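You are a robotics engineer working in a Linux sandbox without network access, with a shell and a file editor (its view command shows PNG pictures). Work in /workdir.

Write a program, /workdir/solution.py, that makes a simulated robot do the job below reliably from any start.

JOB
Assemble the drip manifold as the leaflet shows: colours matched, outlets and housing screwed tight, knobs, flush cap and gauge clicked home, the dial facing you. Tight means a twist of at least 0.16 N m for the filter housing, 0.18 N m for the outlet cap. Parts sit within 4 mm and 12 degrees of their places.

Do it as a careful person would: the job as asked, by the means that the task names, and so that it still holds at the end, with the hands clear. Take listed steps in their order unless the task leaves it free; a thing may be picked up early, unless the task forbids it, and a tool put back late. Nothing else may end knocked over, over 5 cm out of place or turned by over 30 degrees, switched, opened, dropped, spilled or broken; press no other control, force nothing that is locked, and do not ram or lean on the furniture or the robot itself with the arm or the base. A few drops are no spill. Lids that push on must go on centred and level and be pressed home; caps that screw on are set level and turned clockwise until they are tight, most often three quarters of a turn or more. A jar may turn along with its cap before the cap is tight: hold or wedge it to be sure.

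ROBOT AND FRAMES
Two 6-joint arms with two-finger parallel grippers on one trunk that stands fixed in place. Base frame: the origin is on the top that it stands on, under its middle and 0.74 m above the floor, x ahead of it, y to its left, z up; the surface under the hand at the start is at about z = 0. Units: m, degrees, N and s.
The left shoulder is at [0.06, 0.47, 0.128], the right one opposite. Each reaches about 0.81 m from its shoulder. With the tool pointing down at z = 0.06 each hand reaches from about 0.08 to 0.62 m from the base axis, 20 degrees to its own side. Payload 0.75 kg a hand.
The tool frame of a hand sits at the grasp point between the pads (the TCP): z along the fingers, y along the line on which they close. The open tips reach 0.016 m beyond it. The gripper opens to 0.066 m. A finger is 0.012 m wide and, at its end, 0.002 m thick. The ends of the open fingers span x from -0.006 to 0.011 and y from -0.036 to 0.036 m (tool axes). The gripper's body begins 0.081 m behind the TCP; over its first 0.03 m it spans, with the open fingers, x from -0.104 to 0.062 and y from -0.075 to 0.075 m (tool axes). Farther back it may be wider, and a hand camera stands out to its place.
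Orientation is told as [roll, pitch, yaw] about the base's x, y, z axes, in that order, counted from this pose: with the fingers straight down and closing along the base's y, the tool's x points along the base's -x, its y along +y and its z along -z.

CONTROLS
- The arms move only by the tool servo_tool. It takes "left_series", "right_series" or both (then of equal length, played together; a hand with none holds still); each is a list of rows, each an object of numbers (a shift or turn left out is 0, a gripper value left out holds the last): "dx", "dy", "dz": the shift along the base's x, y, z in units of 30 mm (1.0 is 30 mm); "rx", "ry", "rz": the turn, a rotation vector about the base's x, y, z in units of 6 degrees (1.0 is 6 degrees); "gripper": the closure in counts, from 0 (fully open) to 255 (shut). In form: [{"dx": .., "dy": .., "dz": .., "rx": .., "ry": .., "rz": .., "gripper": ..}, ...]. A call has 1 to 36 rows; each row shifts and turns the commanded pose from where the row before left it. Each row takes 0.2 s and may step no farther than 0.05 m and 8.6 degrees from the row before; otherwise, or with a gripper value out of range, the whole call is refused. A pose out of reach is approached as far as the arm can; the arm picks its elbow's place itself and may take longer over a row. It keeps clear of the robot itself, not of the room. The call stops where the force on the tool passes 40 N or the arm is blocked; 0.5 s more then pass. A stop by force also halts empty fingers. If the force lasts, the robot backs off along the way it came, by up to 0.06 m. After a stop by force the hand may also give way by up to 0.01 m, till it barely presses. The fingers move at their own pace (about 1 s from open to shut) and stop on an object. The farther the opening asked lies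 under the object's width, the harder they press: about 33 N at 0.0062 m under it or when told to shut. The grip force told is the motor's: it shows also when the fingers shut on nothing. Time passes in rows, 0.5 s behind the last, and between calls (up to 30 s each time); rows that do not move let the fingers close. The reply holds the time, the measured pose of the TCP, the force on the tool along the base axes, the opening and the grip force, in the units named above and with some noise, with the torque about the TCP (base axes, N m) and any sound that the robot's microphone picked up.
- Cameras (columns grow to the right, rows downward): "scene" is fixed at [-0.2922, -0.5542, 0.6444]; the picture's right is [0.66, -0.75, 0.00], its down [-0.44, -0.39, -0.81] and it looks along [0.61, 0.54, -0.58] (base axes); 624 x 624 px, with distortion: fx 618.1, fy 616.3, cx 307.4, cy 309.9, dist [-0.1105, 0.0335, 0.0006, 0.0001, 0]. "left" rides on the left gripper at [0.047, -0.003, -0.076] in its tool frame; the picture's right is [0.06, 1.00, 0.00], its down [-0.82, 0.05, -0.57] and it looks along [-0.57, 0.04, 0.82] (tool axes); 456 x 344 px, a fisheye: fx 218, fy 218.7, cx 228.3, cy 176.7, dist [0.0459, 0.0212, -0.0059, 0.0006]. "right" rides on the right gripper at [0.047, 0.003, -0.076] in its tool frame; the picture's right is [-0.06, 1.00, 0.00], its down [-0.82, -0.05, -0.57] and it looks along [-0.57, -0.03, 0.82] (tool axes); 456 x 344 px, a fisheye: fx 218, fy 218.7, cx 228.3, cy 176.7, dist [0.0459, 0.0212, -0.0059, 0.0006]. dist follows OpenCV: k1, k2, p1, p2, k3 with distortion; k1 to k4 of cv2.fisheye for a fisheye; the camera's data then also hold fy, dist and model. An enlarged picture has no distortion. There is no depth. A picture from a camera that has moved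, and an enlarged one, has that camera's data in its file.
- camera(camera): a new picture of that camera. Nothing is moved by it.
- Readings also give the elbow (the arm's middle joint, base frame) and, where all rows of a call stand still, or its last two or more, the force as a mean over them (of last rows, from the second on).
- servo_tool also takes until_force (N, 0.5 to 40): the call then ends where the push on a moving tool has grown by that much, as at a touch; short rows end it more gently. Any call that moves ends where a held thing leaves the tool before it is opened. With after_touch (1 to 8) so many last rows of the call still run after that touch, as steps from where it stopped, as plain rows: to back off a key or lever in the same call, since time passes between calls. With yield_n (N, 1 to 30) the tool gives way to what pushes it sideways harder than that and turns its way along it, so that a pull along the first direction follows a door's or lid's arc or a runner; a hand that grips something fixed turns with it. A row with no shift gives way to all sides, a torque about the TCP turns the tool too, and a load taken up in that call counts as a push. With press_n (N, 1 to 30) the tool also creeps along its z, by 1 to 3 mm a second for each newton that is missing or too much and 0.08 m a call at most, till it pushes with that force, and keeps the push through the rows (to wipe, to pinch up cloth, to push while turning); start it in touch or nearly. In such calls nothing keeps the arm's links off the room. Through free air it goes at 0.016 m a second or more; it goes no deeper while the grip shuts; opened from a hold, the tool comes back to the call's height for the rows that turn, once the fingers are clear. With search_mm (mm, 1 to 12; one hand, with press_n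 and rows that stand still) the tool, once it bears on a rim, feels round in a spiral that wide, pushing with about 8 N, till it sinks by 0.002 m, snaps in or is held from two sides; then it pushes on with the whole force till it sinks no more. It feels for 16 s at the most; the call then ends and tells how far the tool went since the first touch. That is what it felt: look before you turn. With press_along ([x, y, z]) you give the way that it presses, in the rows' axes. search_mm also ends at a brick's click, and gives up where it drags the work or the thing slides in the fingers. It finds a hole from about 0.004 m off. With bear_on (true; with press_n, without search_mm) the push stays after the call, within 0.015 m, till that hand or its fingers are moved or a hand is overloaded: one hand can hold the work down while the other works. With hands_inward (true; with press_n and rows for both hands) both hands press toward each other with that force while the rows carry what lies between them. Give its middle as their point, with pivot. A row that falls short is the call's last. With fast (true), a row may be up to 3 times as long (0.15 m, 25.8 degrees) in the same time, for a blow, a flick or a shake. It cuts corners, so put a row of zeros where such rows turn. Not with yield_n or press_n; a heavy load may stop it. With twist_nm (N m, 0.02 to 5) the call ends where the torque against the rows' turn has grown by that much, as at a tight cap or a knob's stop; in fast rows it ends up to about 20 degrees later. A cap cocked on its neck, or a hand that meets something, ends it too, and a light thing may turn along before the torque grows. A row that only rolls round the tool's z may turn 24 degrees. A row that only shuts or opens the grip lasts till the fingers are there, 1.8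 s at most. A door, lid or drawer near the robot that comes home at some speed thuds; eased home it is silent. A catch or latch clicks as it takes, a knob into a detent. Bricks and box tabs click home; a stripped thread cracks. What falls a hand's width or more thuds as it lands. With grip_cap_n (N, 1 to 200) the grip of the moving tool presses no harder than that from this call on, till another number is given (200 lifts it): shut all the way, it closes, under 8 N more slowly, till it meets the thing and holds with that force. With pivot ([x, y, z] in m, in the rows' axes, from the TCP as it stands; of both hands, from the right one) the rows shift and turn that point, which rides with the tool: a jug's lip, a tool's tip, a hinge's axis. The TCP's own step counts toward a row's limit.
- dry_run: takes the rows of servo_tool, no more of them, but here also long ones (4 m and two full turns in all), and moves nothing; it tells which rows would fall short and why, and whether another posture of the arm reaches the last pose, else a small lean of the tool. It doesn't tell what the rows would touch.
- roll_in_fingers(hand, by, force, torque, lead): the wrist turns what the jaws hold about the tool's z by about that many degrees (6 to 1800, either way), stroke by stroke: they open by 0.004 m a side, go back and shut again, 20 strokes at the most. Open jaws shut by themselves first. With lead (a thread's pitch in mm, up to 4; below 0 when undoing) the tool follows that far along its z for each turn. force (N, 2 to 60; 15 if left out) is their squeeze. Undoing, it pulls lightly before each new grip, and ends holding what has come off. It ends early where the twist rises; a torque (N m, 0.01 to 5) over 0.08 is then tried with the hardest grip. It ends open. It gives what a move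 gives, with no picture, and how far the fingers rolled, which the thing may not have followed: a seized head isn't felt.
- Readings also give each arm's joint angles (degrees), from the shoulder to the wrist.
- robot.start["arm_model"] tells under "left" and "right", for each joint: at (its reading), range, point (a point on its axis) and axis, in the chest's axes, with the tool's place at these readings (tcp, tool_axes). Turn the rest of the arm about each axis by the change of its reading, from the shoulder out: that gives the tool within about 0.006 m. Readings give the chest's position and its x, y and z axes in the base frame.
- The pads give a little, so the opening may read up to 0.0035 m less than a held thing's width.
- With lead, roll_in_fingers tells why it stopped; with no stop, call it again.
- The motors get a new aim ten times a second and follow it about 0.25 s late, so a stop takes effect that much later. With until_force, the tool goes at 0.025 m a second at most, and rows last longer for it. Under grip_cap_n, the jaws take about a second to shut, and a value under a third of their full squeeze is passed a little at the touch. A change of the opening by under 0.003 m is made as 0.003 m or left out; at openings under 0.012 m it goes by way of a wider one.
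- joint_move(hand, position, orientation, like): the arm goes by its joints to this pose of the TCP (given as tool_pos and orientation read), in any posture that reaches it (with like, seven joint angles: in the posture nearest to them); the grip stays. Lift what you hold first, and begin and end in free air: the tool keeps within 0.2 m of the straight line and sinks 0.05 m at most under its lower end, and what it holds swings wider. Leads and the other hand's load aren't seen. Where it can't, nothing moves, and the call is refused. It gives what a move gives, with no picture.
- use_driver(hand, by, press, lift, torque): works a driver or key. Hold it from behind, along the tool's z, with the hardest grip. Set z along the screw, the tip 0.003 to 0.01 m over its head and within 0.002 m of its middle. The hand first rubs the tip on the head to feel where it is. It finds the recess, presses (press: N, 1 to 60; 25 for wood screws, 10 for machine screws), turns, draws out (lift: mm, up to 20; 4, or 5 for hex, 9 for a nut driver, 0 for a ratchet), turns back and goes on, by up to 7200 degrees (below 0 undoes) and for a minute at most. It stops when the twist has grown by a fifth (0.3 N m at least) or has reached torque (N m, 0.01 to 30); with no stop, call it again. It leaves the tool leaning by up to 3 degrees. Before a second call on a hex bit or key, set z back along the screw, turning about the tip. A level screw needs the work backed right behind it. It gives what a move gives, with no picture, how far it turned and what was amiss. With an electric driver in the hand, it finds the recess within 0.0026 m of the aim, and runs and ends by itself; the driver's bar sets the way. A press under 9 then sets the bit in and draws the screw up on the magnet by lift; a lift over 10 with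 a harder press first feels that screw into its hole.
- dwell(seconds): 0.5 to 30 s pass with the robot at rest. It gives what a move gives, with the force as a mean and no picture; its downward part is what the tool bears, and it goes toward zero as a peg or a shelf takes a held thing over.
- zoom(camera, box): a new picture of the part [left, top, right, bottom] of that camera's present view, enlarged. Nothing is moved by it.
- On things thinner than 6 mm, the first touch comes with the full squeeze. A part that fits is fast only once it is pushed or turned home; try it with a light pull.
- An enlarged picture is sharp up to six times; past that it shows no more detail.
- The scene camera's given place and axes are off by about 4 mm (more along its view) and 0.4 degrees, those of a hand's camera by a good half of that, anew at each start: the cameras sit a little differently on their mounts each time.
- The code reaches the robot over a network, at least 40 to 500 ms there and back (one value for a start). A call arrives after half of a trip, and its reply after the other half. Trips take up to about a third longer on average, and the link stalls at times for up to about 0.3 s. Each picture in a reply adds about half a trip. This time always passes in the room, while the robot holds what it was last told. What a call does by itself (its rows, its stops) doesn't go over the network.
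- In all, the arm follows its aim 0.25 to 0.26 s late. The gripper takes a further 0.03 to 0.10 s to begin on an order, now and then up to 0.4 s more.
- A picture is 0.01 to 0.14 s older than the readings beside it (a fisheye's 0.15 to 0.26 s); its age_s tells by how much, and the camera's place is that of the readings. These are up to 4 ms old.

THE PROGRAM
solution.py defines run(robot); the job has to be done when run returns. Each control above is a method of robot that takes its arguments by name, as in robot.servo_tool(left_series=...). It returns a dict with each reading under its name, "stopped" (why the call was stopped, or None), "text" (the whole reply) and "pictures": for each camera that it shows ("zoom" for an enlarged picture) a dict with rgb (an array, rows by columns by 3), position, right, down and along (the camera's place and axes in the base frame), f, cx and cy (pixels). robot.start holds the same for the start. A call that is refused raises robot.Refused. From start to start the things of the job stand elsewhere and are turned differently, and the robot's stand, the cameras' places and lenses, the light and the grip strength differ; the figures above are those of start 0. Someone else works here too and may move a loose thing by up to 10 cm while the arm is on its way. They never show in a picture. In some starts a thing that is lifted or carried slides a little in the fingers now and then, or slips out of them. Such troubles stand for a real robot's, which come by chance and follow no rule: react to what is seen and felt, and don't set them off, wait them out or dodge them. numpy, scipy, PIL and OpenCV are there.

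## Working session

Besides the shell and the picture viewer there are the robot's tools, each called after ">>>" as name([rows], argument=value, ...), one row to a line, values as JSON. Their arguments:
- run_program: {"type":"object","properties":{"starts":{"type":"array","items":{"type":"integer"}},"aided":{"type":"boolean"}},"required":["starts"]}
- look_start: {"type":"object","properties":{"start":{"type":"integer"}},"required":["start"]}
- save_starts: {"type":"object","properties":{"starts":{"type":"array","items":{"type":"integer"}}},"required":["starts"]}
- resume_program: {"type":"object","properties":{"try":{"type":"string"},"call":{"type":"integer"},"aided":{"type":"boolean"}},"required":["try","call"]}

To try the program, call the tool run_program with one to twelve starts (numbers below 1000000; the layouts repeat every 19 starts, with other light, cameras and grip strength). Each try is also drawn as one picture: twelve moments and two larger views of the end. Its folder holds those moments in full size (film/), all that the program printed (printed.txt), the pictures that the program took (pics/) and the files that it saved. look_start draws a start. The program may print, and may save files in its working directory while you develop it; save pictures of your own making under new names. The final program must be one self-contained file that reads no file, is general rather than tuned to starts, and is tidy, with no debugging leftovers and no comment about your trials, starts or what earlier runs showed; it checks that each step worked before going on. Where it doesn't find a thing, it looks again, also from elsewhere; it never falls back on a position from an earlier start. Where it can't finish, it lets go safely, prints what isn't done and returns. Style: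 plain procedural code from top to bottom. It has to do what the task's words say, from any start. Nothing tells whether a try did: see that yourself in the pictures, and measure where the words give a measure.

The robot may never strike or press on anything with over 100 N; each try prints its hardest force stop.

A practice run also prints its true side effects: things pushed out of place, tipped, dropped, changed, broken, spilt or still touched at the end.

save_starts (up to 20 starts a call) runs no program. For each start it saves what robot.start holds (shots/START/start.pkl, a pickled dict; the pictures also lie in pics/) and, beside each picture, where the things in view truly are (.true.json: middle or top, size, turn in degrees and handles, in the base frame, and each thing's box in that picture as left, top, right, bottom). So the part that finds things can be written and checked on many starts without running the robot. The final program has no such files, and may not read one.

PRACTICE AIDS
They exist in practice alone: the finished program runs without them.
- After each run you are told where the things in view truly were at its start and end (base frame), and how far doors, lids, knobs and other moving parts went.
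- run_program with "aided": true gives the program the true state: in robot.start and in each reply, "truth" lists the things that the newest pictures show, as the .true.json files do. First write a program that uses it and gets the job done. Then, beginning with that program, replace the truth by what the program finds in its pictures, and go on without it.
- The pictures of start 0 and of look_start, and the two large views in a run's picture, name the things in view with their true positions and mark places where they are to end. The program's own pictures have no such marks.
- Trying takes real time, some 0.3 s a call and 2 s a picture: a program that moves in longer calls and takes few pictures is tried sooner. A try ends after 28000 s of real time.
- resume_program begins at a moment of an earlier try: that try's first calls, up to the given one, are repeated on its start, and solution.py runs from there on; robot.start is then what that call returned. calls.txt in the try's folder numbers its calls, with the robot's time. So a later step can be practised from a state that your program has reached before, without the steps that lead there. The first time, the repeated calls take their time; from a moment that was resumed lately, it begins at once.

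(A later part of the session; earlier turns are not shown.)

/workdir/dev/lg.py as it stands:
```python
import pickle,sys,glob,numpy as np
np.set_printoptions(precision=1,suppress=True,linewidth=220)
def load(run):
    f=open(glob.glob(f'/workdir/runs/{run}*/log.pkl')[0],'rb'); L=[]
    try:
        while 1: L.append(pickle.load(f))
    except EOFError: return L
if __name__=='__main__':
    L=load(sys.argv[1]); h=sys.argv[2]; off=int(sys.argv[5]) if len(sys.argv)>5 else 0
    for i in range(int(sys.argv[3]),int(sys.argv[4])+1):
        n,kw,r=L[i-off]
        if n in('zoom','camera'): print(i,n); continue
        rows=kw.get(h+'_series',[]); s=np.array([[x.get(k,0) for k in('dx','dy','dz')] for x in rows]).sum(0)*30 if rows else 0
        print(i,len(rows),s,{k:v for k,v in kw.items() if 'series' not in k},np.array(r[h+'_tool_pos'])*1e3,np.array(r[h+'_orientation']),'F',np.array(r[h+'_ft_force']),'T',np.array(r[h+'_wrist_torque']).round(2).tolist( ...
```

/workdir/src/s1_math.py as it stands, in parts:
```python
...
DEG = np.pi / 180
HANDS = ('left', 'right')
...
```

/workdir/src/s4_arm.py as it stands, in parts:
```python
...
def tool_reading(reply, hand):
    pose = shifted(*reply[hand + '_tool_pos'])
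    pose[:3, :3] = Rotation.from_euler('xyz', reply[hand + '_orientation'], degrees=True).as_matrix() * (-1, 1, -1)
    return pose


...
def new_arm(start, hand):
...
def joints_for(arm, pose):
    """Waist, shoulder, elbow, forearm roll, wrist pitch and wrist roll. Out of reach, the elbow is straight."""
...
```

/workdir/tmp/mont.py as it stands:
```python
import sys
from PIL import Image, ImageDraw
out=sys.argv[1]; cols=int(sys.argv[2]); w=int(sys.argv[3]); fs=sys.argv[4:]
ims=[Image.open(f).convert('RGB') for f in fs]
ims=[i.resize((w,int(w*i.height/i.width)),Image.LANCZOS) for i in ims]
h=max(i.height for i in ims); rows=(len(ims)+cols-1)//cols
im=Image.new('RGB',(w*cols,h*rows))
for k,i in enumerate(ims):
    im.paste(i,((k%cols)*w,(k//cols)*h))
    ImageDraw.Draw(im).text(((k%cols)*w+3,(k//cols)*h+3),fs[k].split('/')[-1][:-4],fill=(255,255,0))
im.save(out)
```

View /workdir/tmp/a.png

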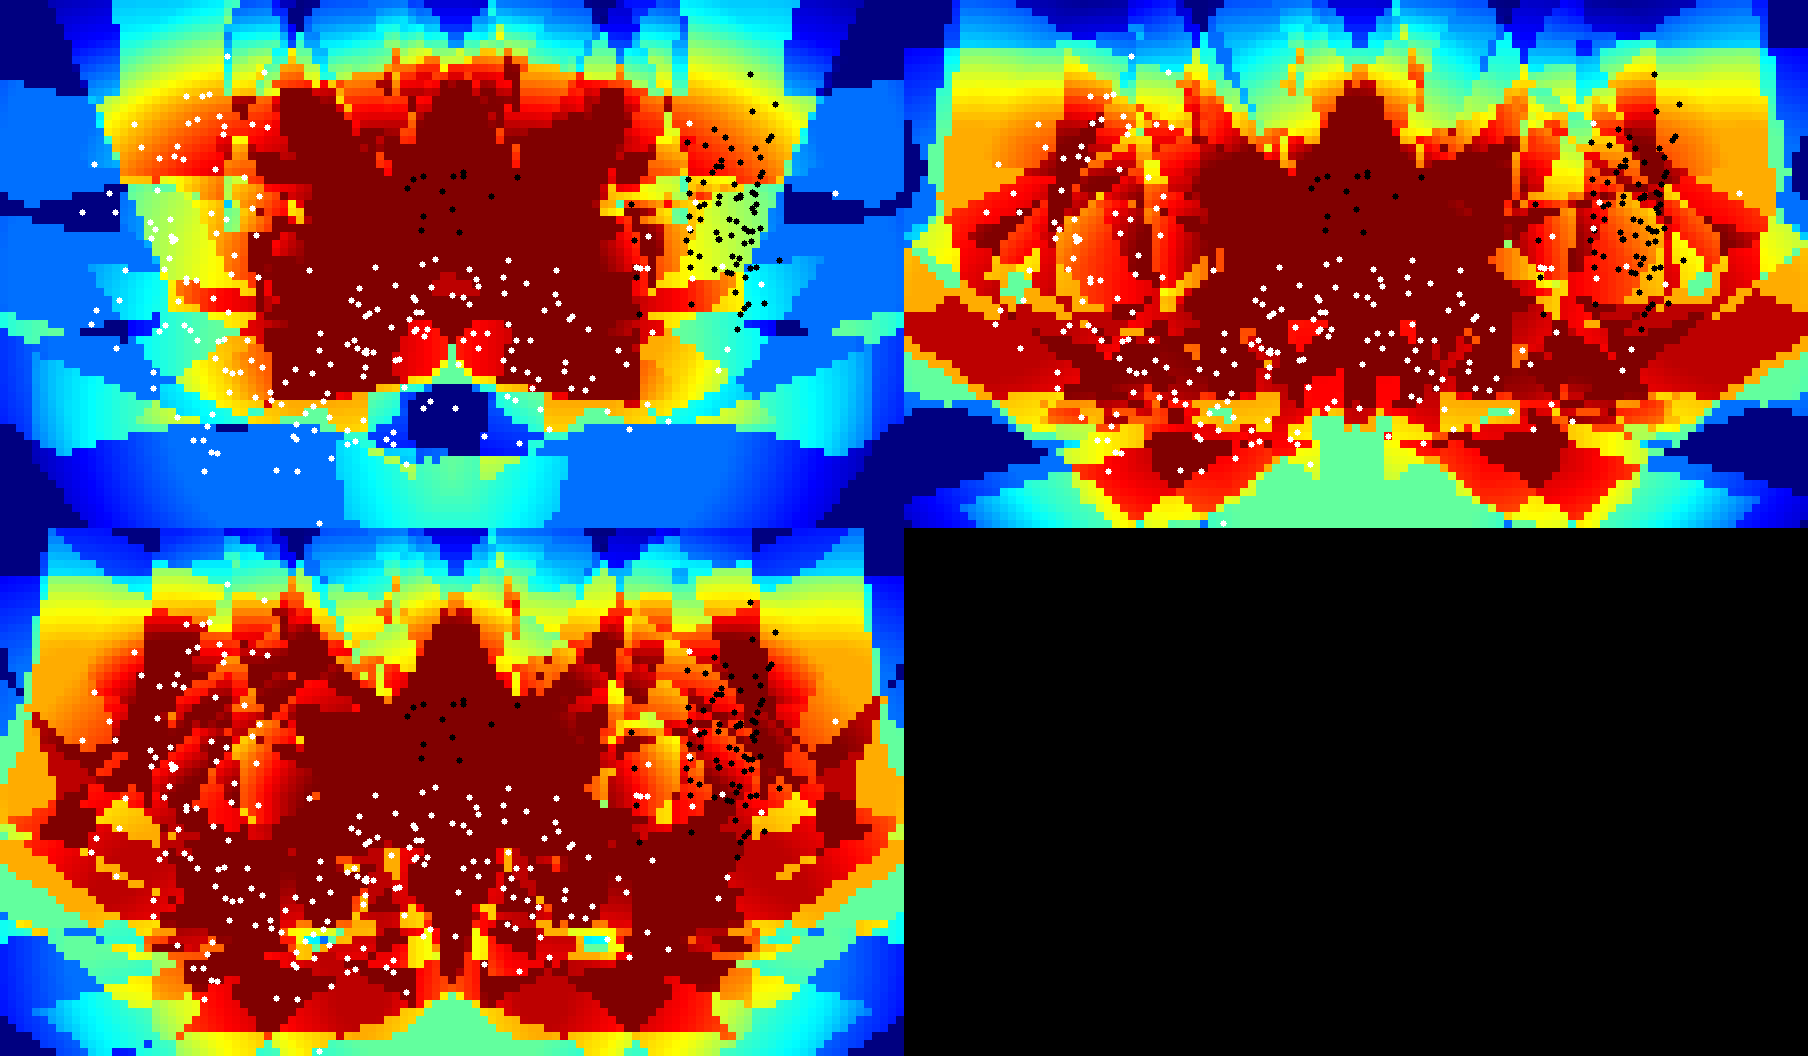

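```bash
cd /workdir; awk '/STEP 15/{f=1} /STEP 16/{f=0} f' runs/033_start29/dev.txt | grep -v 'board ' | cut -c1-170 | head -60; python dev/lg.py 033_start29 left 762 772 | cut -c1-260;  python dev/lg.py 033_start29 right 762 772 | cut -c1-260; python tmp/mont.py tmp/a.png 4 456 $(ls runs/033_start29/ov/*gauge* | head -8)
```

```text
#744 CHECKPOINT STEP 15 gauge t 3278 cpu 51
#744 TAKE None gauge left [0.1  0.1  0.01] cost 20.79 tilts 45.00 45.00 room 9.91 t 1594.70
#748 look 0.00
#748 TROUBLE the gauge cannot be taken as planned
#748 CHECKPOINT trouble t 3294 cpu 52
#750 TAKE None gauge left [0.1  0.1  0.01] cost 20.79 tilts 45.00 45.00 room 9.91 t 1610.60
#753 look 0.00
#753 TROUBLE the gauge cannot be taken as planned
#753 CHECKPOINT trouble t 3307 cpu 52
#755 things  rack[ 0.33 -0.34]/1/1.84  stand[0.27 0.2 ]/0/1.02  gauge[0.1 0.1]/90/0.53  cap[-0.07  0.43]/0/0.63
#757 things  rack[ 0.33 -0.34]/1/1.84  stand[0.27 0.2 ]/0/1.02  gauge[0.1 0.1]/90/0.53  cap[-0.07  0.43]/0/0.63
#759 things  rack[ 0.33 -0.34]/1/1.84  stand[0.27 0.2 ]/0/1.02  gauge[0.1 0.1]/90/0.53  cap[-0.07  0.43]/0/0.63
#761 things  rack[ 0.33 -0.34]/1/1.84  stand[0.27 0.2 ]/0/1.02  cap[-0.07  0.43]/0/0.63  knob[0.11 0.06]/0/0.65  flush cap[0.1  0.09]/90/0.58
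#763 things  rack[ 0.33 -0.34]/1/1.84  stand[0.27 0.2 ]/0/1.02  cap[-0.07  0.43]/0/0.63  knob[0.11 0.06]/0/0.65  flush cap[0.1  0.09]/90/0.58
#766 things  rack[ 0.33 -0.34]/1/1.84  stand[0.27 0.2 ]/0/1.02  cap[-0.07  0.43]/0/0.63  knob[0.11 0.06]/0/0.65  flush cap[0.1  0.09]/90/0.58
#769 things  rack[ 0.33 -0.34]/1/1.84  stand[0.27 0.2 ]/0/1.02  cap[-0.07  0.43]/0/0.63  knob[0.11 0.06]/0/0.65  flush cap[0.1  0.09]/90/0.58
#772 things  rack[ 0.33 -0.34]/1/1.84  stand[0.27 0.2 ]/0/1.02  cap[-0.07  0.43]/0/0.63  knob[0.11 0.06]/0/0.65  flush cap[0.1  0.09]/90/0.58
#775 things  rack[ 0.33 -0.34]/1/1.84  stand[0.27 0.2 ]/0/1.02  cap[-0.07  0.43]/0/0.63  knob[0.11 0.06]/0/0.65  flush cap[0.1  0.09]/90/0.58
#778 things  rack[ 0.33 -0.34]/1/1.84  stand[0.27 0.2 ]/0/1.02  cap[-0.07  0.43]/0/0.63  knob[0.11 0.06]/0/0.65  flush cap[0.1  0.09]/90/0.58
#781 things  rack[ 0.33 -0.34]/1/1.84  stand[0.27 0.2 ]/0/1.02  cap[-0.07  0.43]/0/0.63  gauge[0.1 0.1]/90/0.97
#781 TAKE None gauge left [0.1  0.1  0.01] cost 20.76 tilts 45.00 45.00 room 9.91 t 1688.70
#784 look 0.90 miss [  0.01 -13.19 -60.93] [ 0.75  0.11 -4.84]
#786 look 0.99 miss [ 0.78  1.35 -0.9 ] [ 0.72  0.66 -0.13]
#787 shut t 1704.60 F [-4.03 16.4   5.07] T [0.17 0.05 0.02] open 42.80 32.20
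#789 slid? 0.15 0.15 8
#789 in hand [-0.81  0.    1.66  0.07 -1.02  0.59] match 0.15 8
#792 CHECKPOINT over gauge t 3458 cpu 56
#794 in hand [-0.99  0.18  1.61  0.1  -0.79  0.56] match 0.51 23
#794 line up [-169.75   41.15   53.82]
#795 line up [-168.06   39.26   55.02]
#796 line up [-166.22   38.44   55.06]
#798 slid? 0.37 0.38 17
#798 in hand [-1.03  0.29  1.65  0.11 -0.78  0.55] match 0.37 17
#798 line up [-164.03   36.68   57.  ]
#799 line up [-163.24   36.75   56.47]
#800 line up [-161.81   35.79   59.17]
#800 TROUBLE the gauge cannot be brought over its place
#800 CHECKPOINT trouble t 3478 cpu 56
#805 in hand [-0.71  0.18  1.87  0.12 -1.39  0.53] match 0.94 44
#807 down [0.54 0.24 0.7 ] t 1742.80 F [-1.  -0.9  8.3] T [0.08 0.   0.07] open 42.80 32.80
#812 TAKE None gauge left [0.28 0.1  0.01] cost 20.66 tilts 45.00 45.00 room 9.91 t 1749.90
#815 look 0.97 miss [  0.17  -2.8  -61.39] [ 0.29 -0.49 -0.  ]
#817 look 0.68 miss [-0.58  0.57 -1.15] [-0.31 -0.81 -0.43]
#818 shut t 1759.00 F [-0.3  -4.12  5.08] T [0.1  0.13 0.14] open 42.80 32.80
#820 in hand [ 0.91  0.26 -0.95  0.62 -0.32 -0.22] match 0.98 47
#822 CHECKPOINT over gauge t 3552 cpu 58
#824 slid? 0.31 0.13 8
#824 in hand [ 0.96  0.32 -1.04  0.61 -0.68 -0.21] match 0.31 20
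#824 line up [ 0.31 -0.54  6.97]
#825 dip [-0.22 -0.27 14.15] aim 12.67 t 1772.20 F [-2.4  2.7  2.8] T [-0.13  0.18 -0.17] open 42.80 33.00
#826 dip [ 0.03 -0.29 11.66] aim 8.67 t 1773.40 F [ 0.3 -1.8  3.8] T [-0.02  0.07 -0.2 ] open 42.80 33.50
#827 dip [-0.15  0.16  6.78] aim 4.67 t 1774.60 F [-2.5  1.6  2.6] T [-0.14  0.03 -0.1 ] open 42.80 32.70
#828 dip [-0.25  0.54  3.61] aim 0.67 t 1775.80 F [-7.3  3.8  4. ] T [-0.05 -0.43  0.2 ] open 42.80 32.30
#828 sunk [-0.25  0.54  3.61] t 1775.80 F [-7.3  3.8  4. ] T [-0.05 -0.43  0.2 ] open 42.80 32.30
#831 check 0.14 9 [-0.    0.01  4.98 -0.01  0.   -0.17]
#832 TAKE None gauge left [0.45 0.07 0.06] cost 10.68 tilts 7.50 7.50 room 12.00 t 1780.80
#835 look 0.00 miss [  2.28  -0.72 -57.06] [-0.1  -0.6  -0.51]
#837 look 0.00 miss [ 0.94 -0.96 -1.01] [-0.11  0.07  0.05]
#838 shut t 1792.30 F [-2.51  1.64  3.24] T [0.11 0.03 0.03] open 19.20 32.70
#839 turned [ 0.16 -0.29 -0.08] t 1798.10 F [-18.43  16.93  -4.64] T [ 0.02  0.   -0.02] open 19.20 33.40
762 10 [ 179.5 -139.2    5.7] {} [328.3  28.1 215.9] [ 0.3 -1.5  0.8] F [-13.9  24.  -11. ] T [-0.13, 0.05, -0.03] 0.0644  
763 camera
764 16 [-20.  474.2  19.5] {} [312.9 502.4 237.4] [ 1.4 -0.5  0.4] F [12.3 -0.1  7.1] T [0.07, 0.31, 0.05] 0.0644  
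765 0 0 {} [312.4 502.6 237. ] [ 1.4 -0.5  0.4] F [10.1  0.4  3.9] T [0.05, 0.23, 0.04] 0.0644  
766 camera
767 0 0 {} [312.  502.6 236.8] [ 1.4 -0.5  0.4] F [7.5 0.3 2.9] T [0.04, 0.18, 0.04] 0.0644  
768 17 [  51.4 -407.4  -49.4] {} [361.   96.9 188.5] [-0.7 -1.4 50.2] F [-11.4  15.8  -8. ] T [-0.21, -0.03, 0.01] 0.0644  
769 camera
770 17 [-53.5 407.4  46.4] {} [310.4 502.9 235.4] [ 1.7 -0.6  0.2] F [11.8  0.   5.6] T [0.1, 0.04, -0.02] 0.0644  
771 0 0 {} [310.  502.8 234.9] [ 1.7 -0.5  0.3] F [7.9 0.  3.8] T [0.07, 0.07, 0.02] 0.0644  
772 camera
762 0 0 {} [ 303.4 -503.   242.7] [-2.  -1.  -2.2] F [0.7 0.3 0.2] T [0.01, -0.01, -0.02] 0.0471  
763 camera
764 0 0 {} [ 303.4 -503.   242.7] [-2.  -1.  -2.2] F [0.5 0.4 0.2] T [-0.02, 0.01, -0.02] 0.0471  
765 16 [-22.2 457.1 -19.5] {} [282.2 -48.2 220.6] [ -0.5 -11.9  17.2] F [ -6.9 -16.2  -7.6] T [0.32, -0.13, 0.09] 0.0659  
766 camera
767 16 [  21.2 -456.5   16.1] {} [ 306.4 -502.8  237.2] [-2.3  0.1 -2.2] F [11.   0.8  4.4] T [-0.11, -0.33, -0.06] 0.0659  
768 0 0 {} [ 305.6 -502.8  236.7] [-2.2  0.2 -2.3] F [8.8 0.9 2.7] T [-0.1, -0.22, -0.04] 0.0659  
769 camera
770 0 0 {} [ 305.  -502.8  236.7] [-2.2  0.2 -2.3] F [ 7.1 -0.4  1.4] T [-0.07, -0.18, -0.01] 0.0659  
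771 17 [ 26.  473.2 -15.9] {} [329.3 -30.3 219. ] [-0.9 -2.4 -3.1] F [-11.8 -20.3  -9.8] T [0.29, -0.17, 0.04] 0.0659  
772 camera
```

View /workdir/tmp/a.png

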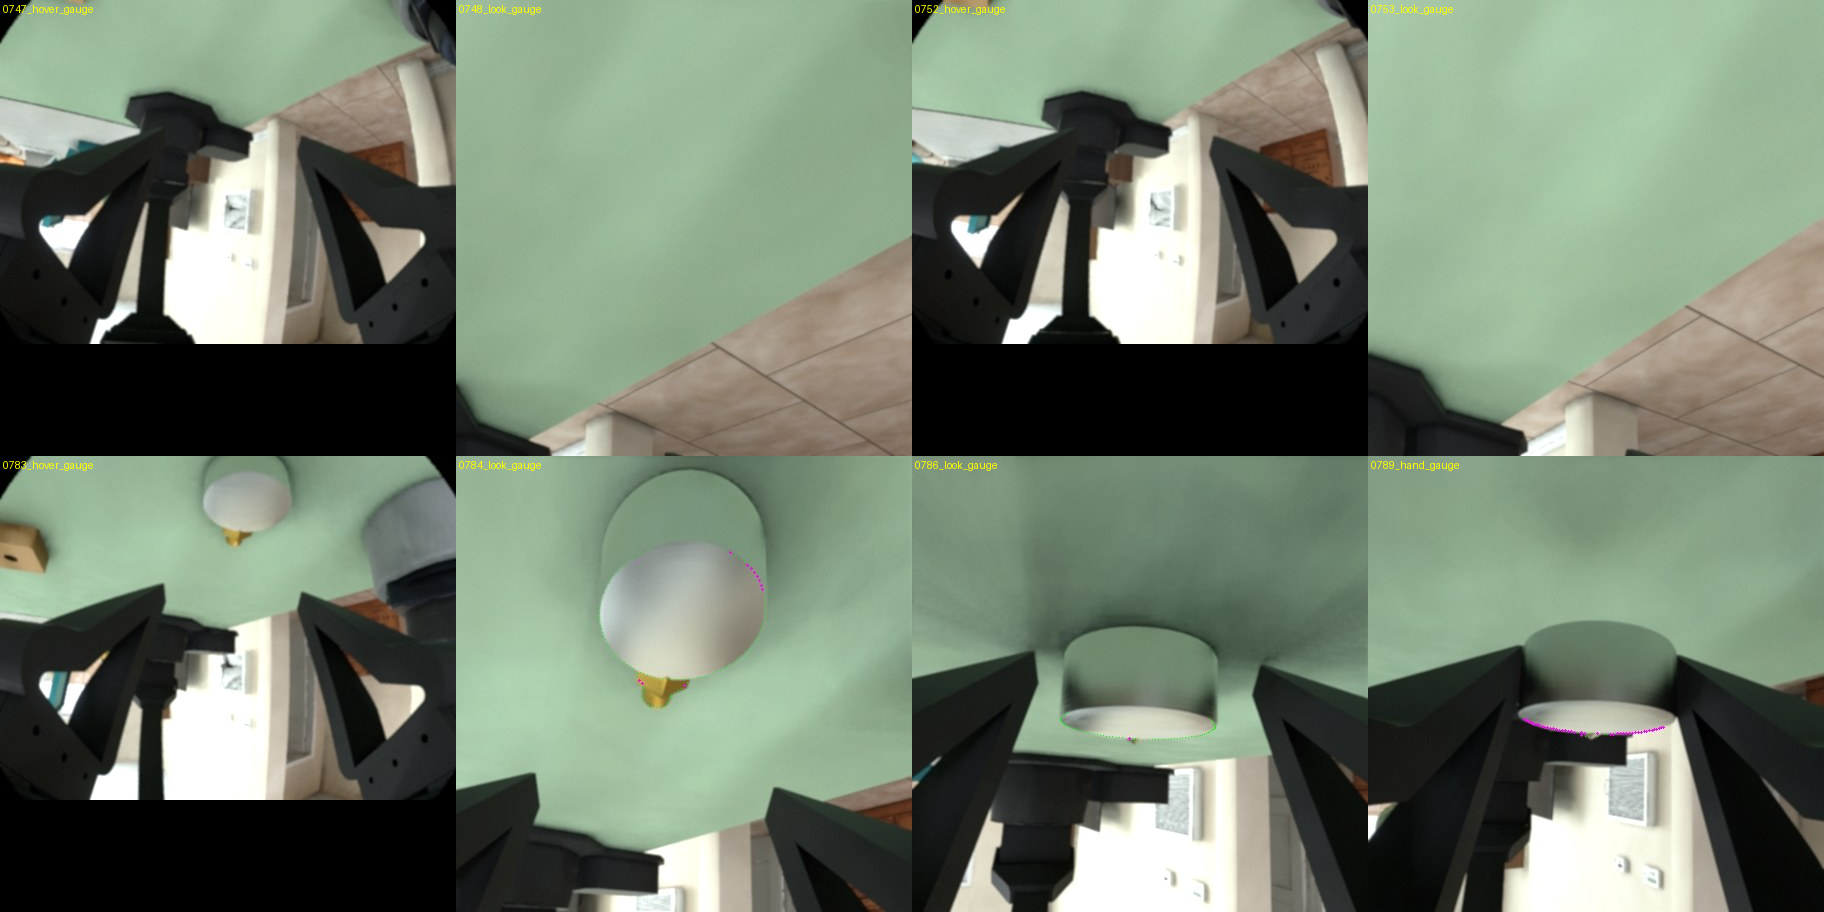

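```bash
cd /workdir/dev; cat lg.py; cat > t32.py <<'EOF'
from off import *
import collections
def log(d):
    f=open(f'/workdir/runs/{d}/log.pkl','rb'); L=[]
    while True:
        try: L.append(pickle.load(f))
        except EOFError: return L
if __name__=='__main__':
  for d in sorted(glob.glob('/workdir/runs/03[23]_*')):
    d=d.split('/')[-1]; L=log(d); arms={h:new_arm(dict(L[0][2],pictures={h:dict(L[0][2]['pictures'][h],rgb=np.zeros((344,456,3)))}),h) for h in HANDS}
    for n,(name,kw,r) in enumerate(L):
        ks=[k for k in r if 'reach' in k or 'short' in k]
        if ks:
            h='left' if 'left_series' in kw else 'right'
            print(d,n,h,len(kw.get(h+'_series',[])),[(k[:60],str(r[k])[:200]) for k in ks],np.round(r[h+'_tool_pos'],2),np.round(joints_for(arms[h],tool_reading(r,h))/DEG),np.round(r[h+'_joint angles']))
EOF
python t32.py | cut -c1-460 | head -50
```

```text
import pickle,sys,glob,numpy as np
np.set_printoptions(precision=1,suppress=True,linewidth=220)
def load(run):
    f=open(glob.glob(f'/workdir/runs/{run}*/log.pkl')[0],'rb'); L=[]
    try:
        while 1: L.append(pickle.load(f))
    except EOFError: return L
if __name__=='__main__':
    L=load(sys.argv[1]); h=sys.argv[2]; off=int(sys.argv[5]) if len(sys.argv)>5 else 0
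    for i in range(int(sys.argv[3]),int(sys.argv[4])+1):
        n,kw,r=L[i-off]
        if n in('zoom','camera'): print(i,n); continue
        rows=kw.get(h+'_series',[]); s=np.array([[x.get(k,0) for k in('dx','dy','dz')] for x in rows]).sum(0)*30 if rows else 0
        print(i,len(rows),s,{k:v for k,v in kw.items() if 'series' not in k},np.array(r[h+'_tool_pos'])*1e3,np.array(r[h+'_orientation']),'F',np.array(r[h+'_ft_force']),'T',np.array(r[h+'_wrist_torque']).round(2).tolist(),r[h+'_opening'],(r['stopped'] or '')[:50],r.get('heard',''))
032_start0 571 left 32 [('left hand out of reach, approached as far as the arm can', 'row 16 (row 16: joint 5 at its end (1 is at the shoulder); short by 0.009 m and 1.0 degrees)')] [0.39 0.36 0.21] [ -9.  34.  61. -20. 125.  75.] [ 10.  23.   0.  73.  20. 125. -75.]
032_start1 622 left 26 [('left hand out of reach, approached as far as the arm can', 'row 5 (row 5: joint 5 at its end (1 is at the shoulder); short by 0.004 m and 8.0 degrees)')] [0.42 0.12 0.11] [-43.  70.   9.  -5. 126. -16.] [ 43.  59.   0.  20.   5. 126.  16.]
033_start22 254 left 11 [('left hand out of reach, approached as far as the arm can', "row 8 (row 8: the arm would meet the robot's body; short by 0.004 m and 0.0 degrees)")] [0.09 0.3  0.04] [-87. -22. 150.  11.  37. -13.] [ 86. -33.   0. 161. -11.  37.  12.]
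033_start22 256 left 9 [('left hand out of reach, approached as far as the arm can', "row 6 (row 6: the arm would meet the robot's body; short by 0.004 m and 0.0 degrees)")] [0.09 0.3  0.04] [-87. -23. 150.  10.  37. -12.] [ 87. -34.   0. 162. -10.  37.  12.]
033_start22 258 left 9 [('left hand out of reach, approached as far as the arm can', "row 6 (row 6: the arm would meet the robot's body; short by 0.004 m and 0.0 degrees)")] [0.09 0.3  0.04] [-87. -23. 150.  11.  36. -13.] [ 87. -34.   0. 162. -11.  36.  12.]
033_start22 260 left 9 [('left hand out of reach, approached as far as the arm can', "row 6 (row 6: the arm would meet the robot's body; short by 0.004 m and 0.0 degrees)")] [0.09 0.3  0.04] [-87. -23. 150.  11.  37. -13.] [ 87. -34.   0. 161. -11.  37.  13.]
033_start29 746 left 14 [('left hand out of reach, approached as far as the arm can', 'row 7 (row 7: joint 5 at its end (1 is at the shoulder); short by 0.035 m and 5.0 degrees)')] [0.12 0.11 0.18] [-77.  41.  56.  -9. 125. 159.] [  77.   30.    0.   67.    9.  125. -159.]
033_start29 750 left 14 [('left hand out of reach, approached as far as the arm can', 'row 11 (row 11: joint 5 at its end (1 is at the shoulder); short by 0.017 m and 0.0 degrees)')] [0.11 0.15 0.21] [-76.  32.  64.  -9. 125. 160.] [  76.   20.    0.   76.    9.  125. -160.]
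033_start29 751 left 15 [('left hand out of reach, approached as far as the arm can', 'row 8 (row 8: joint 5 at its end (1 is at the shoulder); short by 0.04 m and 1.0 degrees)')] [0.11 0.11 0.18] [-77.  40.  58.  -9. 125. 163.] [  77.   28.    0.   69.    9.  125. -163.]
033_start29 790 left 36 [('left hand out of reach, approached as far as the arm can', 'row 5 (row 5: joint 5 at its end (1 is at the shoulder); short by 0.039 m and 1.0 degrees)')] [0.12 0.1  0.17] [-78.  43.  54.  -9. 125. 164.] [  78.   32.    0.   66.    9.  125. -164.]
033_start29 793 left 28 [('left hand out of reach, approached as far as the arm can', 'row 9 (row 9: joint 6 at its end (1 is at the shoulder); short by 0.009 m and 7.0 degrees)')] [0.33 0.12 0.12] [-32.  44.  69. -51.  96. 175.] [  32.   33.    0.   80.   51.   96. -175.]
033_start29 795 left 20 [('left hand out of reach, approached as far as the arm can', 'row 1 (row 1: joint 6 at its end (1 is at the shoulder); short by 0.008 m and 7.0 degrees)')] [0.34 0.11 0.13] [-32.  44.  68. -51.  96. 175.] [  32.   33.    0.   79.   51.   96. -175.]
033_start29 796 left 20 [('left hand out of reach, approached as far as the arm can', 'row 1 (row 1: joint 6 at its end (1 is at the shoulder); short by 0.008 m and 7.0 degrees)')] [0.34 0.11 0.13] [-32.  44.  68. -50.  96. 175.] [  32.   33.    0.   79.   50.   96. -175.]
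033_start29 797 left 20 [('left hand out of reach, approached as far as the arm can', 'row 1 (row 1: joint 6 at its end (1 is at the shoulder); short by 0.007 m and 7.0 degrees)')] [0.34 0.11 0.13] [-33.  44.  67. -50.  96. 175.] [  33.   33.    0.   78.   50.   96. -175.]
033_start29 799 left 20 [('left hand out of reach, approached as far as the arm can', 'row 1 (row 1: joint 6 at its end (1 is at the shoulder); short by 0.007 m and 8.0 degrees)')] [0.34 0.11 0.13] [-33.  44.  66. -50.  96. 175.] [  33.   33.    0.   77.   50.   96. -175.]
033_start29 800 left 20 [('left hand out of reach, approached as far as the arm can', 'row 1 (row 1: joint 6 at its end (1 is at the shoulder); short by 0.008 m and 8.0 degrees)')] [0.34 0.11 0.13] [-33.  44.  66. -50.  96. 175.] [  33.   33.    0.   77.   50.   96. -175.]
033_start30 437 right 17 [('right hand out of reach, approached as far as the arm can', "row 16 (row 16: the arm would meet the robot's body; short by 0.005 m and 0.0 degrees)")] [ 0.15 -0.37  0.08] [ 51. -26. 139.  -2.  69. -23.] [ 51. -37.   0. 150.  -2.  69. -23.]
033_start30 440 right 10 [('right hand out of reach, approached as far as the arm can', "row 1 (row 1: the arm would meet the robot's body; short by 0.03 m and 1.0 degrees)")] [ 0.15 -0.37  0.08] [ 51. -25. 140.  -2.  68. -23.] [ 51. -37.   0. 151.  -2.  68. -23.]
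033_start30 442 right 9 [('right hand out of reach, approached as far as the arm can', "row 1 (row 1: the arm would meet the robot's body; short by 0.04 m and 1.0 degrees)")] [ 0.15 -0.37  0.08] [ 51. -25. 140.  -2.  68. -23.] [ 51. -37.   0. 151.  -2.  68. -23.]
033_start30 444 right 9 [('right hand out of reach, approached as far as the arm can', "row 1 (row 1: the arm would meet the robot's body; short by 0.038 m and 1.0 degrees)")] [ 0.15 -0.37  0.08] [ 51. -25. 140.  -2.  68. -23.] [ 51. -37.   0. 151.  -2.  68. -23.]
033_start30 446 right 9 [('right hand out of reach, approached as far as the arm can', "row 1 (row 1: the arm would meet the robot's body; short by 0.039 m and 1.0 degrees)")] [ 0.15 -0.37  0.08] [ 51. -25. 140.  -2.  68. -23.] [ 51. -36.   0. 151.  -2.  68. -23.]
033_start30 450 right 6 [('right hand out of reach, approached as far as the arm can', "row 5 (row 5: the arm would meet the robot's body; short by 0.012 m and 0.0 degrees)")] [ 0.15 -0.37  0.09] [ 50. -25. 139.  -3.  69. -23.] [ 50. -36.   0. 150.  -3.  69. -23.]
033_start30 453 right 10 [('right hand out of reach, approached as far as the arm can', "row 1 (row 1: the arm would meet the robot's body; short by 0.034 m and 1.0 degrees)")] [ 0.15 -0.37  0.08] [ 50. -25. 139.  -3.  69. -23.] [ 50. -36.   0. 150.  -3.  69. -23.]
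033_start30 455 right 9 [('right hand out of reach, approached as far as the arm can', "row 1 (row 1: the arm would meet the robot's body; short by 0.043 m and 1.0 degrees)")] [ 0.15 -0.37  0.08] [ 50. -25. 139.  -3.  69. -23.] [ 50. -36.   0. 150.  -3.  69. -23.]
033_start30 457 right 9 [('right hand out of reach, approached as far as the arm can', "row 1 (row 1: the arm would meet the robot's body; short by 0.043 m and 1.0 degrees)")] [ 0.15 -0.37  0.08] [ 50. -25. 139.  -3.  69. -23.] [ 50. -36.   0. 150.  -3.  69. -23.]
033_start30 459 right 9 [('right hand out of reach, approached as far as the arm can', "row 1 (row 1: the arm would meet the robot's body; short by 0.045 m and 1.0 degrees)")] [ 0.15 -0.37  0.08] [ 50. -25. 139.  -3.  69. -23.] [ 50. -36.   0. 150.  -3.  69. -23.]
033_start30 463 right 6 [('right hand out of reach, approached as far as the arm can', "row 5 (row 5: the arm would meet the robot's body; short by 0.012 m and 0.0 degrees)")] [ 0.15 -0.37  0.09] [ 50. -27. 138.  -3.  71. -23.] [ 50. -38.   0. 149.  -3.  71. -23.]
033_start30 466 right 10 [('right hand out of reach, approached as far as the arm can', "row 1 (row 1: the arm would meet the robot's body; short by 0.042 m and 1.0 degrees)")] [ 0.15 -0.37  0.09] [ 50. -27. 138.  -3.  71. -23.] [ 50. -38.   0. 150.  -3.  71. -23.]
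033_start30 468 right 10 [('right hand out of reach, approached as far as the arm can', "row 1 (row 1: the arm would meet the robot's body; short by 0.026 m and 1.0 degrees)")] [ 0.15 -0.37  0.09] [ 50. -27. 138.  -3.  71. -23.] [ 50. -38.   0. 150.  -3.  71. -23.]
033_start30 470 right 10 [('right hand out of reach, approached as far as the arm can', "row 1 (row 1: the arm would meet the robot's body; short by 0.026 m and 1.0 degrees)")] [ 0.15 -0.37  0.09] [ 51. -27. 138.  -3.  71. -23.] [ 50. -38.   0. 150.  -3.  71. -23.]
033_start30 472 right 10 [('right hand out of reach, approached as far as the arm can', "row 1 (row 1: the arm would meet the robot's body; short by 0.024 m and 1.0 degrees)")] [ 0.15 -0.37  0.09] [ 51. -27. 138.  -3.  71. -23.] [ 50. -38.   0. 150.  -3.  71. -23.]
033_start30 476 right 6 [('right hand out of reach, approached as far as the arm can', "row 5 (row 5: the arm would meet the robot's body; short by 0.014 m and 0.0 degrees)")] [ 0.15 -0.37  0.09] [ 51. -27. 139.  -3.  71. -23.] [ 51. -38.   0. 150.  -3.  71. -23.]
033_start30 479 right 10 [('right hand out of reach, approached as far as the arm can', "row 1 (row 1: the arm would meet the robot's body; short by 0.034 m and 1.0 degrees)")] [ 0.15 -0.37  0.08] [ 51. -26. 139.  -3.  69. -23.] [ 51. -37.   0. 151.  -3.  69. -23.]
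033_start30 481 right 9 [('right hand out of reach, approached as far as the arm can', "row 1 (row 1: the arm would meet the robot's body; short by 0.042 m and 1.0 degrees)")] [ 0.15 -0.37  0.08] [ 51. -26. 139.  -3.  69. -23.] [ 51. -37.   0. 151.  -3.  69. -23.]
033_start30 483 right 9 [('right hand out of reach, approached as far as the arm can', "row 1 (row 1: the arm would meet the robot's body; short by 0.042 m and 1.0 degrees)")] [ 0.15 -0.37  0.08] [ 51. -26. 139.  -3.  69. -23.] [ 51. -37.   0. 151.  -3.  69. -23.]
033_start30 485 right 9 [('right hand out of reach, approached as far as the arm can', "row 1 (row 1: the arm would meet the robot's body; short by 0.046 m and 1.0 degrees)")] [ 0.15 -0.37  0.08] [ 51. -26. 140.  -3.  69. -23.] [ 51. -37.   0. 151.  -3.  69. -23.]
033_start30 489 right 6 [('right hand out of reach, approached as far as the arm can', "row 5 (row 5: the arm would meet the robot's body; short by 0.004 m and 0.0 degrees)")] [ 0.15 -0.37  0.08] [ 51. -25. 139.  -3.  68. -23.] [ 51. -36.   0. 150.  -3.  68. -23.]
033_start30 492 right 10 [('right hand out of reach, approached as far as the arm can', "row 1 (row 1: the arm would meet the robot's body; short by 0.032 m and 1.0 degrees)")] [ 0.15 -0.37  0.08] [ 51. -25. 139.  -3.  68. -23.] [ 51. -36.   0. 151.  -3.  68. -22.]
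033_start30 494 right 9 [('right hand out of reach, approached as far as the arm can', "row 1 (row 1: the arm would meet the robot's body; short by 0.041 m and 1.0 degrees)")] [ 0.15 -0.37  0.08] [ 51. -25. 140.  -3.  68. -23.] [ 51. -36.   0. 151.  -3.  68. -22.]
033_start30 496 right 9 [('right hand out of reach, approached as far as the arm can', "row 1 (row 1: the arm would meet the robot's body; short by 0.042 m and 1.0 degrees)")] [ 0.15 -0.37  0.08] [ 51. -25. 140.  -3.  68. -23.] [ 51. -36.   0. 151.  -3.  68. -22.]
033_start30 498 right 9 [('right hand out of reach, approached as far as the arm can', "row 1 (row 1: the arm would meet the robot's body; short by 0.04 m and 1.0 degrees)")] [ 0.15 -0.37  0.08] [ 51. -25. 140.  -3.  68. -23.] [ 51. -36.   0. 151.  -3.  68. -22.]
033_start30 502 right 6 [('right hand out of reach, approached as far as the arm can', "row 5 (row 5: the arm would meet the robot's body; short by 0.006 m and 0.0 degrees)")] [ 0.15 -0.37  0.09] [ 51. -27. 139.  -3.  70. -22.] [ 51. -38.   0. 150.  -3.  70. -22.]
033_start30 505 right 10 [('right hand out of reach, approached as far as the arm can', "row 1 (row 1: the arm would meet the robot's body; short by 0.036 m and 1.0 degrees)")] [ 0.15 -0.37  0.09] [ 51. -27. 140.  -3.  69. -22.] [ 51. -38.   0. 151.  -3.  69. -22.]
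033_start30 507 right 9 [('right hand out of reach, approached as far as the arm can', "row 1 (row 1: the arm would meet the robot's body; short by 0.044 m and 1.0 degrees)")] [ 0.15 -0.37  0.09] [ 51. -27. 140.  -3.  69. -22.] [ 51. -38.   0. 151.  -3.  69. -22.]
033_start30 509 right 10 [('right hand out of reach, approached as far as the arm can', "row 1 (row 1: the arm would meet the robot's body; short by 0.025 m and 1.0 degrees)")] [ 0.15 -0.37  0.08] [ 51. -27. 140.  -3.  69. -22.] [ 51. -38.   0. 151.  -3.  69. -22.]
033_start30 511 right 10 [('right hand out of reach, approached as far as the arm can', "row 1 (row 1: the arm would meet the robot's body; short by 0.023 m and 1.0 degrees)")] [ 0.15 -0.37  0.08] [ 51. -27. 140.  -3.  69. -22.] [ 51. -38.   0. 151.  -3.  69. -22.]
033_start30 518 right 10 [('right hand out of reach, approached as far as the arm can', "row 1 (row 1: the arm would meet the robot's body; short by 0.022 m and 1.0 degrees)")] [ 0.16 -0.37  0.07] [ 51. -24. 141.  -3.  65. -22.] [ 51. -35.   0. 152.  -3.  65. -22.]
033_start30 520 right 9 [('right hand out of reach, approached as far as the arm can', "row 1 (row 1: the arm would meet the robot's body; short by 0.034 m and 1.0 degrees)")] [ 0.16 -0.37  0.07] [ 51. -24. 141.  -3.  65. -22.] [ 51. -35.   0. 152.  -3.  65. -22.]
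033_start30 522 right 9 [('right hand out of reach, approached as far as the arm can', "row 1 (row 1: the arm would meet the robot's body; short by 0.034 m and 1.0 degrees)")] [ 0.15 -0.37  0.07] [ 51. -24. 141.  -3.  65. -22.] [ 51. -35.   0. 152.  -3.  65. -22.]
033_start30 524 right 9 [('right hand out of reach, approached as far as the arm can', "row 1 (row 1: the arm would meet the robot's body; short by 0.031 m and 1.0 degrees)")] [ 0.15 -0.37  0.07] [ 51. -24. 141.  -3.  65. -22.] [ 51. -35.   0. 152.  -3.  65. -22.]
```

```bash
cd /workdir; for s in 031 ; do awk '/STEP 15/{f=1} /STEP 16/{f=0} f' runs/033_start31/dev.txt | grep -v things | cut -c1-160 | tail -n +12 | head -70; done; for d in 033_start22 033_start32 033_start29 032_start0 032_start1 032_start2 032_start4; do echo == $d;  awk '/STEP 15/{f=1} /STEP 16/{f=0} f' runs/$d/dev.txt | grep -E 'TAKE|sunk|turned|pressed|check' | tail -9 | cut -c1-150; done
```

```text
#709 CHECKPOINT trouble t 2769 cpu 65
#711 TAKE None gauge left [0.28 0.36 0.01] cost 20.78 tilts 45.00 45.00 room 9.91 t 1312.80
#714 look 0.90 miss [  3.51  -0.25 -60.04] [ 0.27 -0.33  0.35]
#716 look 0.83 miss [-0.62  1.07 -0.59] [0.61 0.44 0.09]
#717 shut t 1321.20 F [ 3.17 -4.46  8.04] T [-0.08  0.05  0.14] open 42.80 28.90
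#718    reply: stopped in row 6 (left hand): the held thing left the tool; the commanded pose is now the measured one | heard None
#718 TROUBLE the gauge left the fingers
#718 CHECKPOINT trouble t 2788 cpu 66
#722 board left match 0.00 0 surprise 0.00 move [0. 0. 0.] [0. 0. 0.]
#722 TAKE None gauge left [0.3  0.35 0.01] cost 20.81 tilts 45.00 45.00 room 9.91 t 1331.60
#725 look 0.97 miss [  2.74   0.39 -60.21] [ 0.46 -1.    1.26]
#727 look 0.99 miss [ 2.12 -1.04 -0.6 ] [ 0.15 -0.33  0.66]
#728 shut t 1342.00 F [-3.08 -1.38 12.19] T [-0.13  0.15  0.  ] open 42.80 29.20
#730 slid? 0.08 0.33 7
#730 in hand [ 0.65 -0.    0.17 -0.33 -0.1  -0.6 ] match 0.08 4
#732 board left match 0.71 309 surprise 0.95 move [ 0.15 -0.33 -0.32] [-0.03 -0.1   0.18]
#732 CHECKPOINT over gauge t 2827 cpu 67
#734 board left match 0.62 229 surprise 1.87 move [-0.41  0.52 -0.13] [-0.06 -0.17 -0.12]
#734 slid? 0.34 0.35 23
#734 in hand [ 0.14 -0.06 -0.32 -0.33 -0.66 -0.59] match 0.34 23
#734 line up [0.81 0.59 7.29]
#735 line up [-0.96 -0.47  5.01]
#736 dip [-1.41 -0.24  9.95] aim 10.71 t 1354.60 F [-4.3  3.   2.7] T [ 0.06 -0.24  0.14] open 42.80 28.80
#737 dip [-1.68 -0.14  6.89] aim 6.71 t 1355.60 F [ 1.6 -1.7  5.6] T [-0.07  0.19 -0.26] open 42.80 28.80
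#738 dip [-1.68 -0.33  1.51] aim 2.71 t 1356.60 F [-4.3  0.8  2. ] T [-0.14 -0.14  0.05] open 42.80 29.10
#738 sunk [-1.68 -0.33  1.51] t 1356.60 F [-4.3  0.8  2. ] T [-0.14 -0.14  0.05] open 42.80 29.10
#741 board left match 0.64 372 surprise 1.64 move [-0.17  0.18  0.7 ] [-0.01 -0.02 -0.08]
#741 check 0.23 14 [ 0.13  0.    8.79 -0.    0.15 -0.08]
#742 TAKE None gauge left [0.45 0.   0.06] cost 18.38 tilts 30.00 30.00 room 11.64 t 1360.20
#744 board left match 0.76 318 surprise 0.93 move [ 0.45 -0.27 -0.03] [-0.09 -0.05  0.13]
#745 board left match 0.71 296 surprise 2.40 move [0.14 0.42 0.3 ] [-0.04 -0.13  0.04]
#745 look 0.00 miss [  1.89   1.22 -53.43] [-0.26 -0.67 -0.38]
#747 board left match 0.76 242 surprise 0.98 move [ 0.34 -0.07  0.3 ] [-0.02 -0.04  0.  ]
#747 look 0.00 miss [ 1.34  0.4  -3.15] [0.19 0.11 0.32]
#749 board left match 0.72 221 surprise 0.91 move [ 0.01 -0.01  0.26] [-0.01 -0.03 -0.  ]
#749 look 0.00 miss [-0.53 -1.29  0.24] [-0.17 -0.2   0.02]
#750 shut t 1372.50 F [-1.66  0.95  3.73] T [-0.05  0.12  0.03] open 19.20 29.50
#751 turned [ 0.28 -0.11 -0.62] t 1378.00 F [-19.44  17.25  -3.08] T [-0.18 -0.23  0.14] open 19.10 28.50
#751 sunk [-0.36 -0.01  4.38] t 1378.00 F [-19.44  17.25  -3.08] T [-0.18 -0.23  0.14] open 19.10 28.50
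#752 pressed 20  t 1381.00 F [-4.1   8.24 19.63] T [ 0.49  0.67 -0.16] open 19.20 29.10
#753 pressed 26  t 1384.00 F [-5.    9.57 28.18] T [ 0.42  0.75 -0.15] open 19.20 28.80
#756 board left match 0.21 41 surprise 0.67 move [ 0.41 -0.6   0.25] [ 0.04 -0.03  0.01]
#756 check 0.00 0 [-0.  0.  0.  0.  0.  0.]
#757 TROUBLE the gauge is not home
#757 CHECKPOINT trouble t 2918 cpu 68
#759 TAKE None gauge right [0.45 0.   0.06] cost 8.49 tilts 30.00 30.00 room 12.00 t 1390.60
#762 board right match 0.08 10 surprise 0.53 move [ 0.92 -0.43 -0.06] [-0.01 -0.01 -0.05]
#762 board right match 0.69 86 surprise 1.53 move [12.39  2.87 -0.27] [-0.02 -0.   -0.71]
#763 board right match 0.43 122 surprise 1.96 move [-0.39  1.32 -0.11] [0.   0.04 0.12]
#763 look 0.00 miss [ 11.86   2.81 -69.2 ] [-0.26  0.76 -0.81]
#765 board right match 0.27 75 surprise 1.82 move [0.19 1.76 0.38] [-0.01 -0.02 -0.02]
#765 look 0.00 miss [ 3.13 -2.7  -0.34] [-0.4   0.47 -0.34]
#767 board right match 0.25 79 surprise 1.45 move [-1.5  -0.17  0.22] [ 0.02 -0.01 -0.48]
#767 look 0.00 miss [0.52 0.33 2.83] [ 0.08 -0.33 -0.38]
#769 board right match 0.30 89 surprise 1.45 move [-1.18  1.18  0.11] [-0.02 -0.   -0.75]
#769 look 0.00 miss [-0.3  -0.91 -2.42] [-0.23  0.04  0.32]
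#770 shut t 1409.80 F [-6.39 -4.03  4.34] T [ 0.02 -0.08 -0.1 ] open 19.50 28.80
#771 turned [ 0.21 -0.19 -0.23] t 1410.90 F [-15.8  -12.78  -2.46] T [-0.27  0.19  0.05] open 19.40 28.70
#771 sunk [4.21 2.98 0.3 ] t 1410.90 F [-15.8  -12.78  -2.46] T [-0.27  0.19  0.05] open 19.40 28.70
#772 pressed 20  t 1413.90 F [-2.94 -4.55 18.81] T [-0.52  0.73  0.18] open 19.20 28.60
#773 pressed 26  t 1416.80 F [-7.46 -9.33 27.12] T [-0.47  0.76  0.13] open 19.40 29.40
#776 board right match 0.30 71 surprise 2.73 move [1.91 4.88 0.35] [-0.01 -0.    0.79]
#776 check 0.19 5 [-0.04  0.07  3.62 -0.08 -0.06  0.02]
#777 TROUBLE the gauge is not home
#777 CHECKPOINT trouble t 2987 cpu 69
#779 TAKE None gauge right [0.45 0.   0.06] cost 8.51 tilts 30.00 30.00 room 12.00 t 1424.00
#781 board right match 0.63 97 surprise 0.87 move [-0.25  1.26 -0.27] [-0.01  0.03 -0.45]
#782 board right match 0.52 144 surprise 1.14 move [ 0.19  0.75 -0.15] [0.01 0.05 0.43]
#782 look 0.00 miss [ -1.44   3.53 -54.63] [ 0.21 -0.46  0.27]
#784 board right match 0.23 68 surprise 0.49 move [ 0.23 -0.01 -0.14] [-0.01  0.02  0.08]
== 033_start22
#708 TAKE None gauge right [ 0.17 -0.21  0.01] cost 19.46 tilts 37.50 52.50 room 12.00 t 1622.20
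#749 sunk [ 1.91 -2.8   3.61] t 1767.10 F [4.4 2.4 3.5] T [-0.14 -0.01  0.14] open 42.20 31.10
#752 check 0.64 49 [-0.1  -0.02  1.43 -0.16 -0.15  1.51]
#753 TAKE None gauge left [0.43 0.09 0.06] cost 5.85 tilts 0.00 0.00 room 12.00 t 1772.70
#763 turned [-0.58  0.45  0.09] t 1800.50 F [-6.16  7.91 -4.5 ] T [-0.2  -0.24 -0.04] open 19.10 33.40
#763 sunk [-0.36  0.54  6.23] t 1800.50 F [-6.16  7.91 -4.5 ] T [-0.2  -0.24 -0.04] open 19.10 33.40
#764 pressed 20 snap t 1803.80 F [ 5.08 -5.24 19.02] T [0.27 0.77 0.01] open 19.10 33.20
#767 check 0.00 0 [0. 0. 0. 0. 0. 0.]
== 033_start32
#763 TAKE None gauge left [0.13 0.13 0.01] cost 1.09 tilts 0.00 0.00 room 12.00 t 1507.30
#780 TAKE None gauge left [0.14 0.14 0.01] cost 21.61 tilts 45.00 45.00 room 9.91 t 1534.90
#798 sunk [0.15 2.83 3.18] t 1571.20 F [-2.8  2.   1.3] T [-0.1  -0.23  0.22] open 42.60 33.40
#801 check 0.22 14 [ 0.23  0.01  7.94 -0.02  0.28 -1.33]
#802 TAKE None gauge left [0.45 0.07 0.06] cost 10.74 tilts 7.50 7.50 room 12.00 t 1575.50
#809 turned [ 0.51  0.08 -0.23] t 1591.50 F [-18.5   17.49  -6.02] T [-0.14 -0.31  0.  ] open 19.20 33.40
#810 sunk [ 2.27 -0.57  5.66] t 1592.60 F [-5.   4.3  0.8] T [ 0.11  0.05 -0.02] open 19.20 32.70
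#811 pressed 20 snap t 1595.70 F [ 1.21 -1.15 21.23] T [0.53 0.7  0.01] open 19.20 32.90
#814 check 0.00 0 [ 0.  0.  0.  0.  0. -0.]
== 033_start29
#781 TAKE None gauge left [0.1  0.1  0.01] cost 20.76 tilts 45.00 45.00 room 9.91 t 1688.70
#812 TAKE None gauge left [0.28 0.1  0.01] cost 20.66 tilts 45.00 45.00 room 9.91 t 1749.90
#828 sunk [-0.25  0.54  3.61] t 1775.80 F [-7.3  3.8  4. ] T [-0.05 -0.43  0.2 ] open 42.80 32.30
#831 check 0.14 9 [-0.    0.01  4.98 -0.01  0.   -0.17]
#832 TAKE None gauge left [0.45 0.07 0.06] cost 10.68 tilts 7.50 7.50 room 12.00 t 1780.80
#839 turned [ 0.16 -0.29 -0.08] t 1798.10 F [-18.43  16.93  -4.64] T [ 0.02  0.   -0.02] open 19.20 33.40
#839 sunk [ 0.78 -0.46  5.65] t 1798.10 F [-18.43  16.93  -4.64] T [ 0.02  0.   -0.02] open 19.20 33.40
#840 pressed 20 snap t 1801.40 F [ 2.03 -2.22 21.83] T [ 0.64  0.75 -0.05] open 19.20 33.00
#843 check 0.00 0 [0. 0. 0. 0. 0. 0.]
== 032_start0
#680 TAKE None gauge left [0.27 0.25 0.01] cost 5.59 tilts 7.86 7.50 room 12.00 t 1447.20
#695 TAKE None gauge left [0.32 0.28 0.01] cost 22.56 tilts 45.00 45.00 room 9.31 t 1469.60
#712 sunk [-0.4  -0.25  1.71] t 1500.70 F [-6.9  3.   7. ] T [ 0.02 -0.22  0.11] open 42.60 32.90
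#715 check 0.15 9 [ 0.15  0.    8.7  -0.    0.21 -0.48]
#716 TAKE None gauge left [0.4  0.09 0.06] cost 3.00 tilts 0.00 0.00 room 12.00 t 1506.10
#723 turned [ 0.2  -0.3   0.22] t 1522.00 F [-4.26  1.71 -0.6 ] T [ 0.04 -0.05  0.02] open 19.10 32.70
#724 sunk [ 0.03 -0.56  1.1 ] t 1523.50 F [-3.1  0.5  5.6] T [-0.02  0.04  0.04] open 19.10 32.70
#725 pressed 20 snap t 1526.70 F [ 1.15 -4.52 22.54] T [0.59 0.7  0.  ] open 19.10 33.10
#728 check 0.00 0 [-0.  0.  0.  0.  0. -0.]
== 032_start1
== 032_start2
== 032_start4
#665 TAKE None gauge left [0.17 0.3  0.01] cost 0.48 tilts 0.00 0.00 room 12.00 t 1234.30
#680 TAKE None gauge left [0.18 0.26 0.01] cost 22.02 tilts 45.00 45.00 room 9.31 t 1256.60
#695 sunk [-0.29  3.05  2.02] t 1280.90 F [-7.   4.2  3.4] T [ 0.07 -0.33  0.24] open 42.60 33.60
#698 check 0.12 6 [ 0.14 -0.    8.92  0.    0.19  0.03]
#699 TAKE None gauge left [0.44 0.07 0.06] cost 3.21 tilts 7.50 7.50 room 12.00 t 1284.60
#708 turned [-0.08 -0.15 -0.23] t 1302.30 F [-19.45  18.13  -5.84] T [-0.1  -0.23  0.08] open 19.10 33.30
#709 sunk [1.79 0.44 2.02] t 1303.50 F [-16.9  15.5  -1.4] T [-0.05 -0.17  0.03] open 19.10 33.00
#710 pressed 20 snap t 1306.50 F [-2.59  4.06 21.59] T [ 0.68  0.57 -0.09] open 19.10 33.30
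#713 check 0.00 0 [0. 0. 0. 0. 0. 0.]
```

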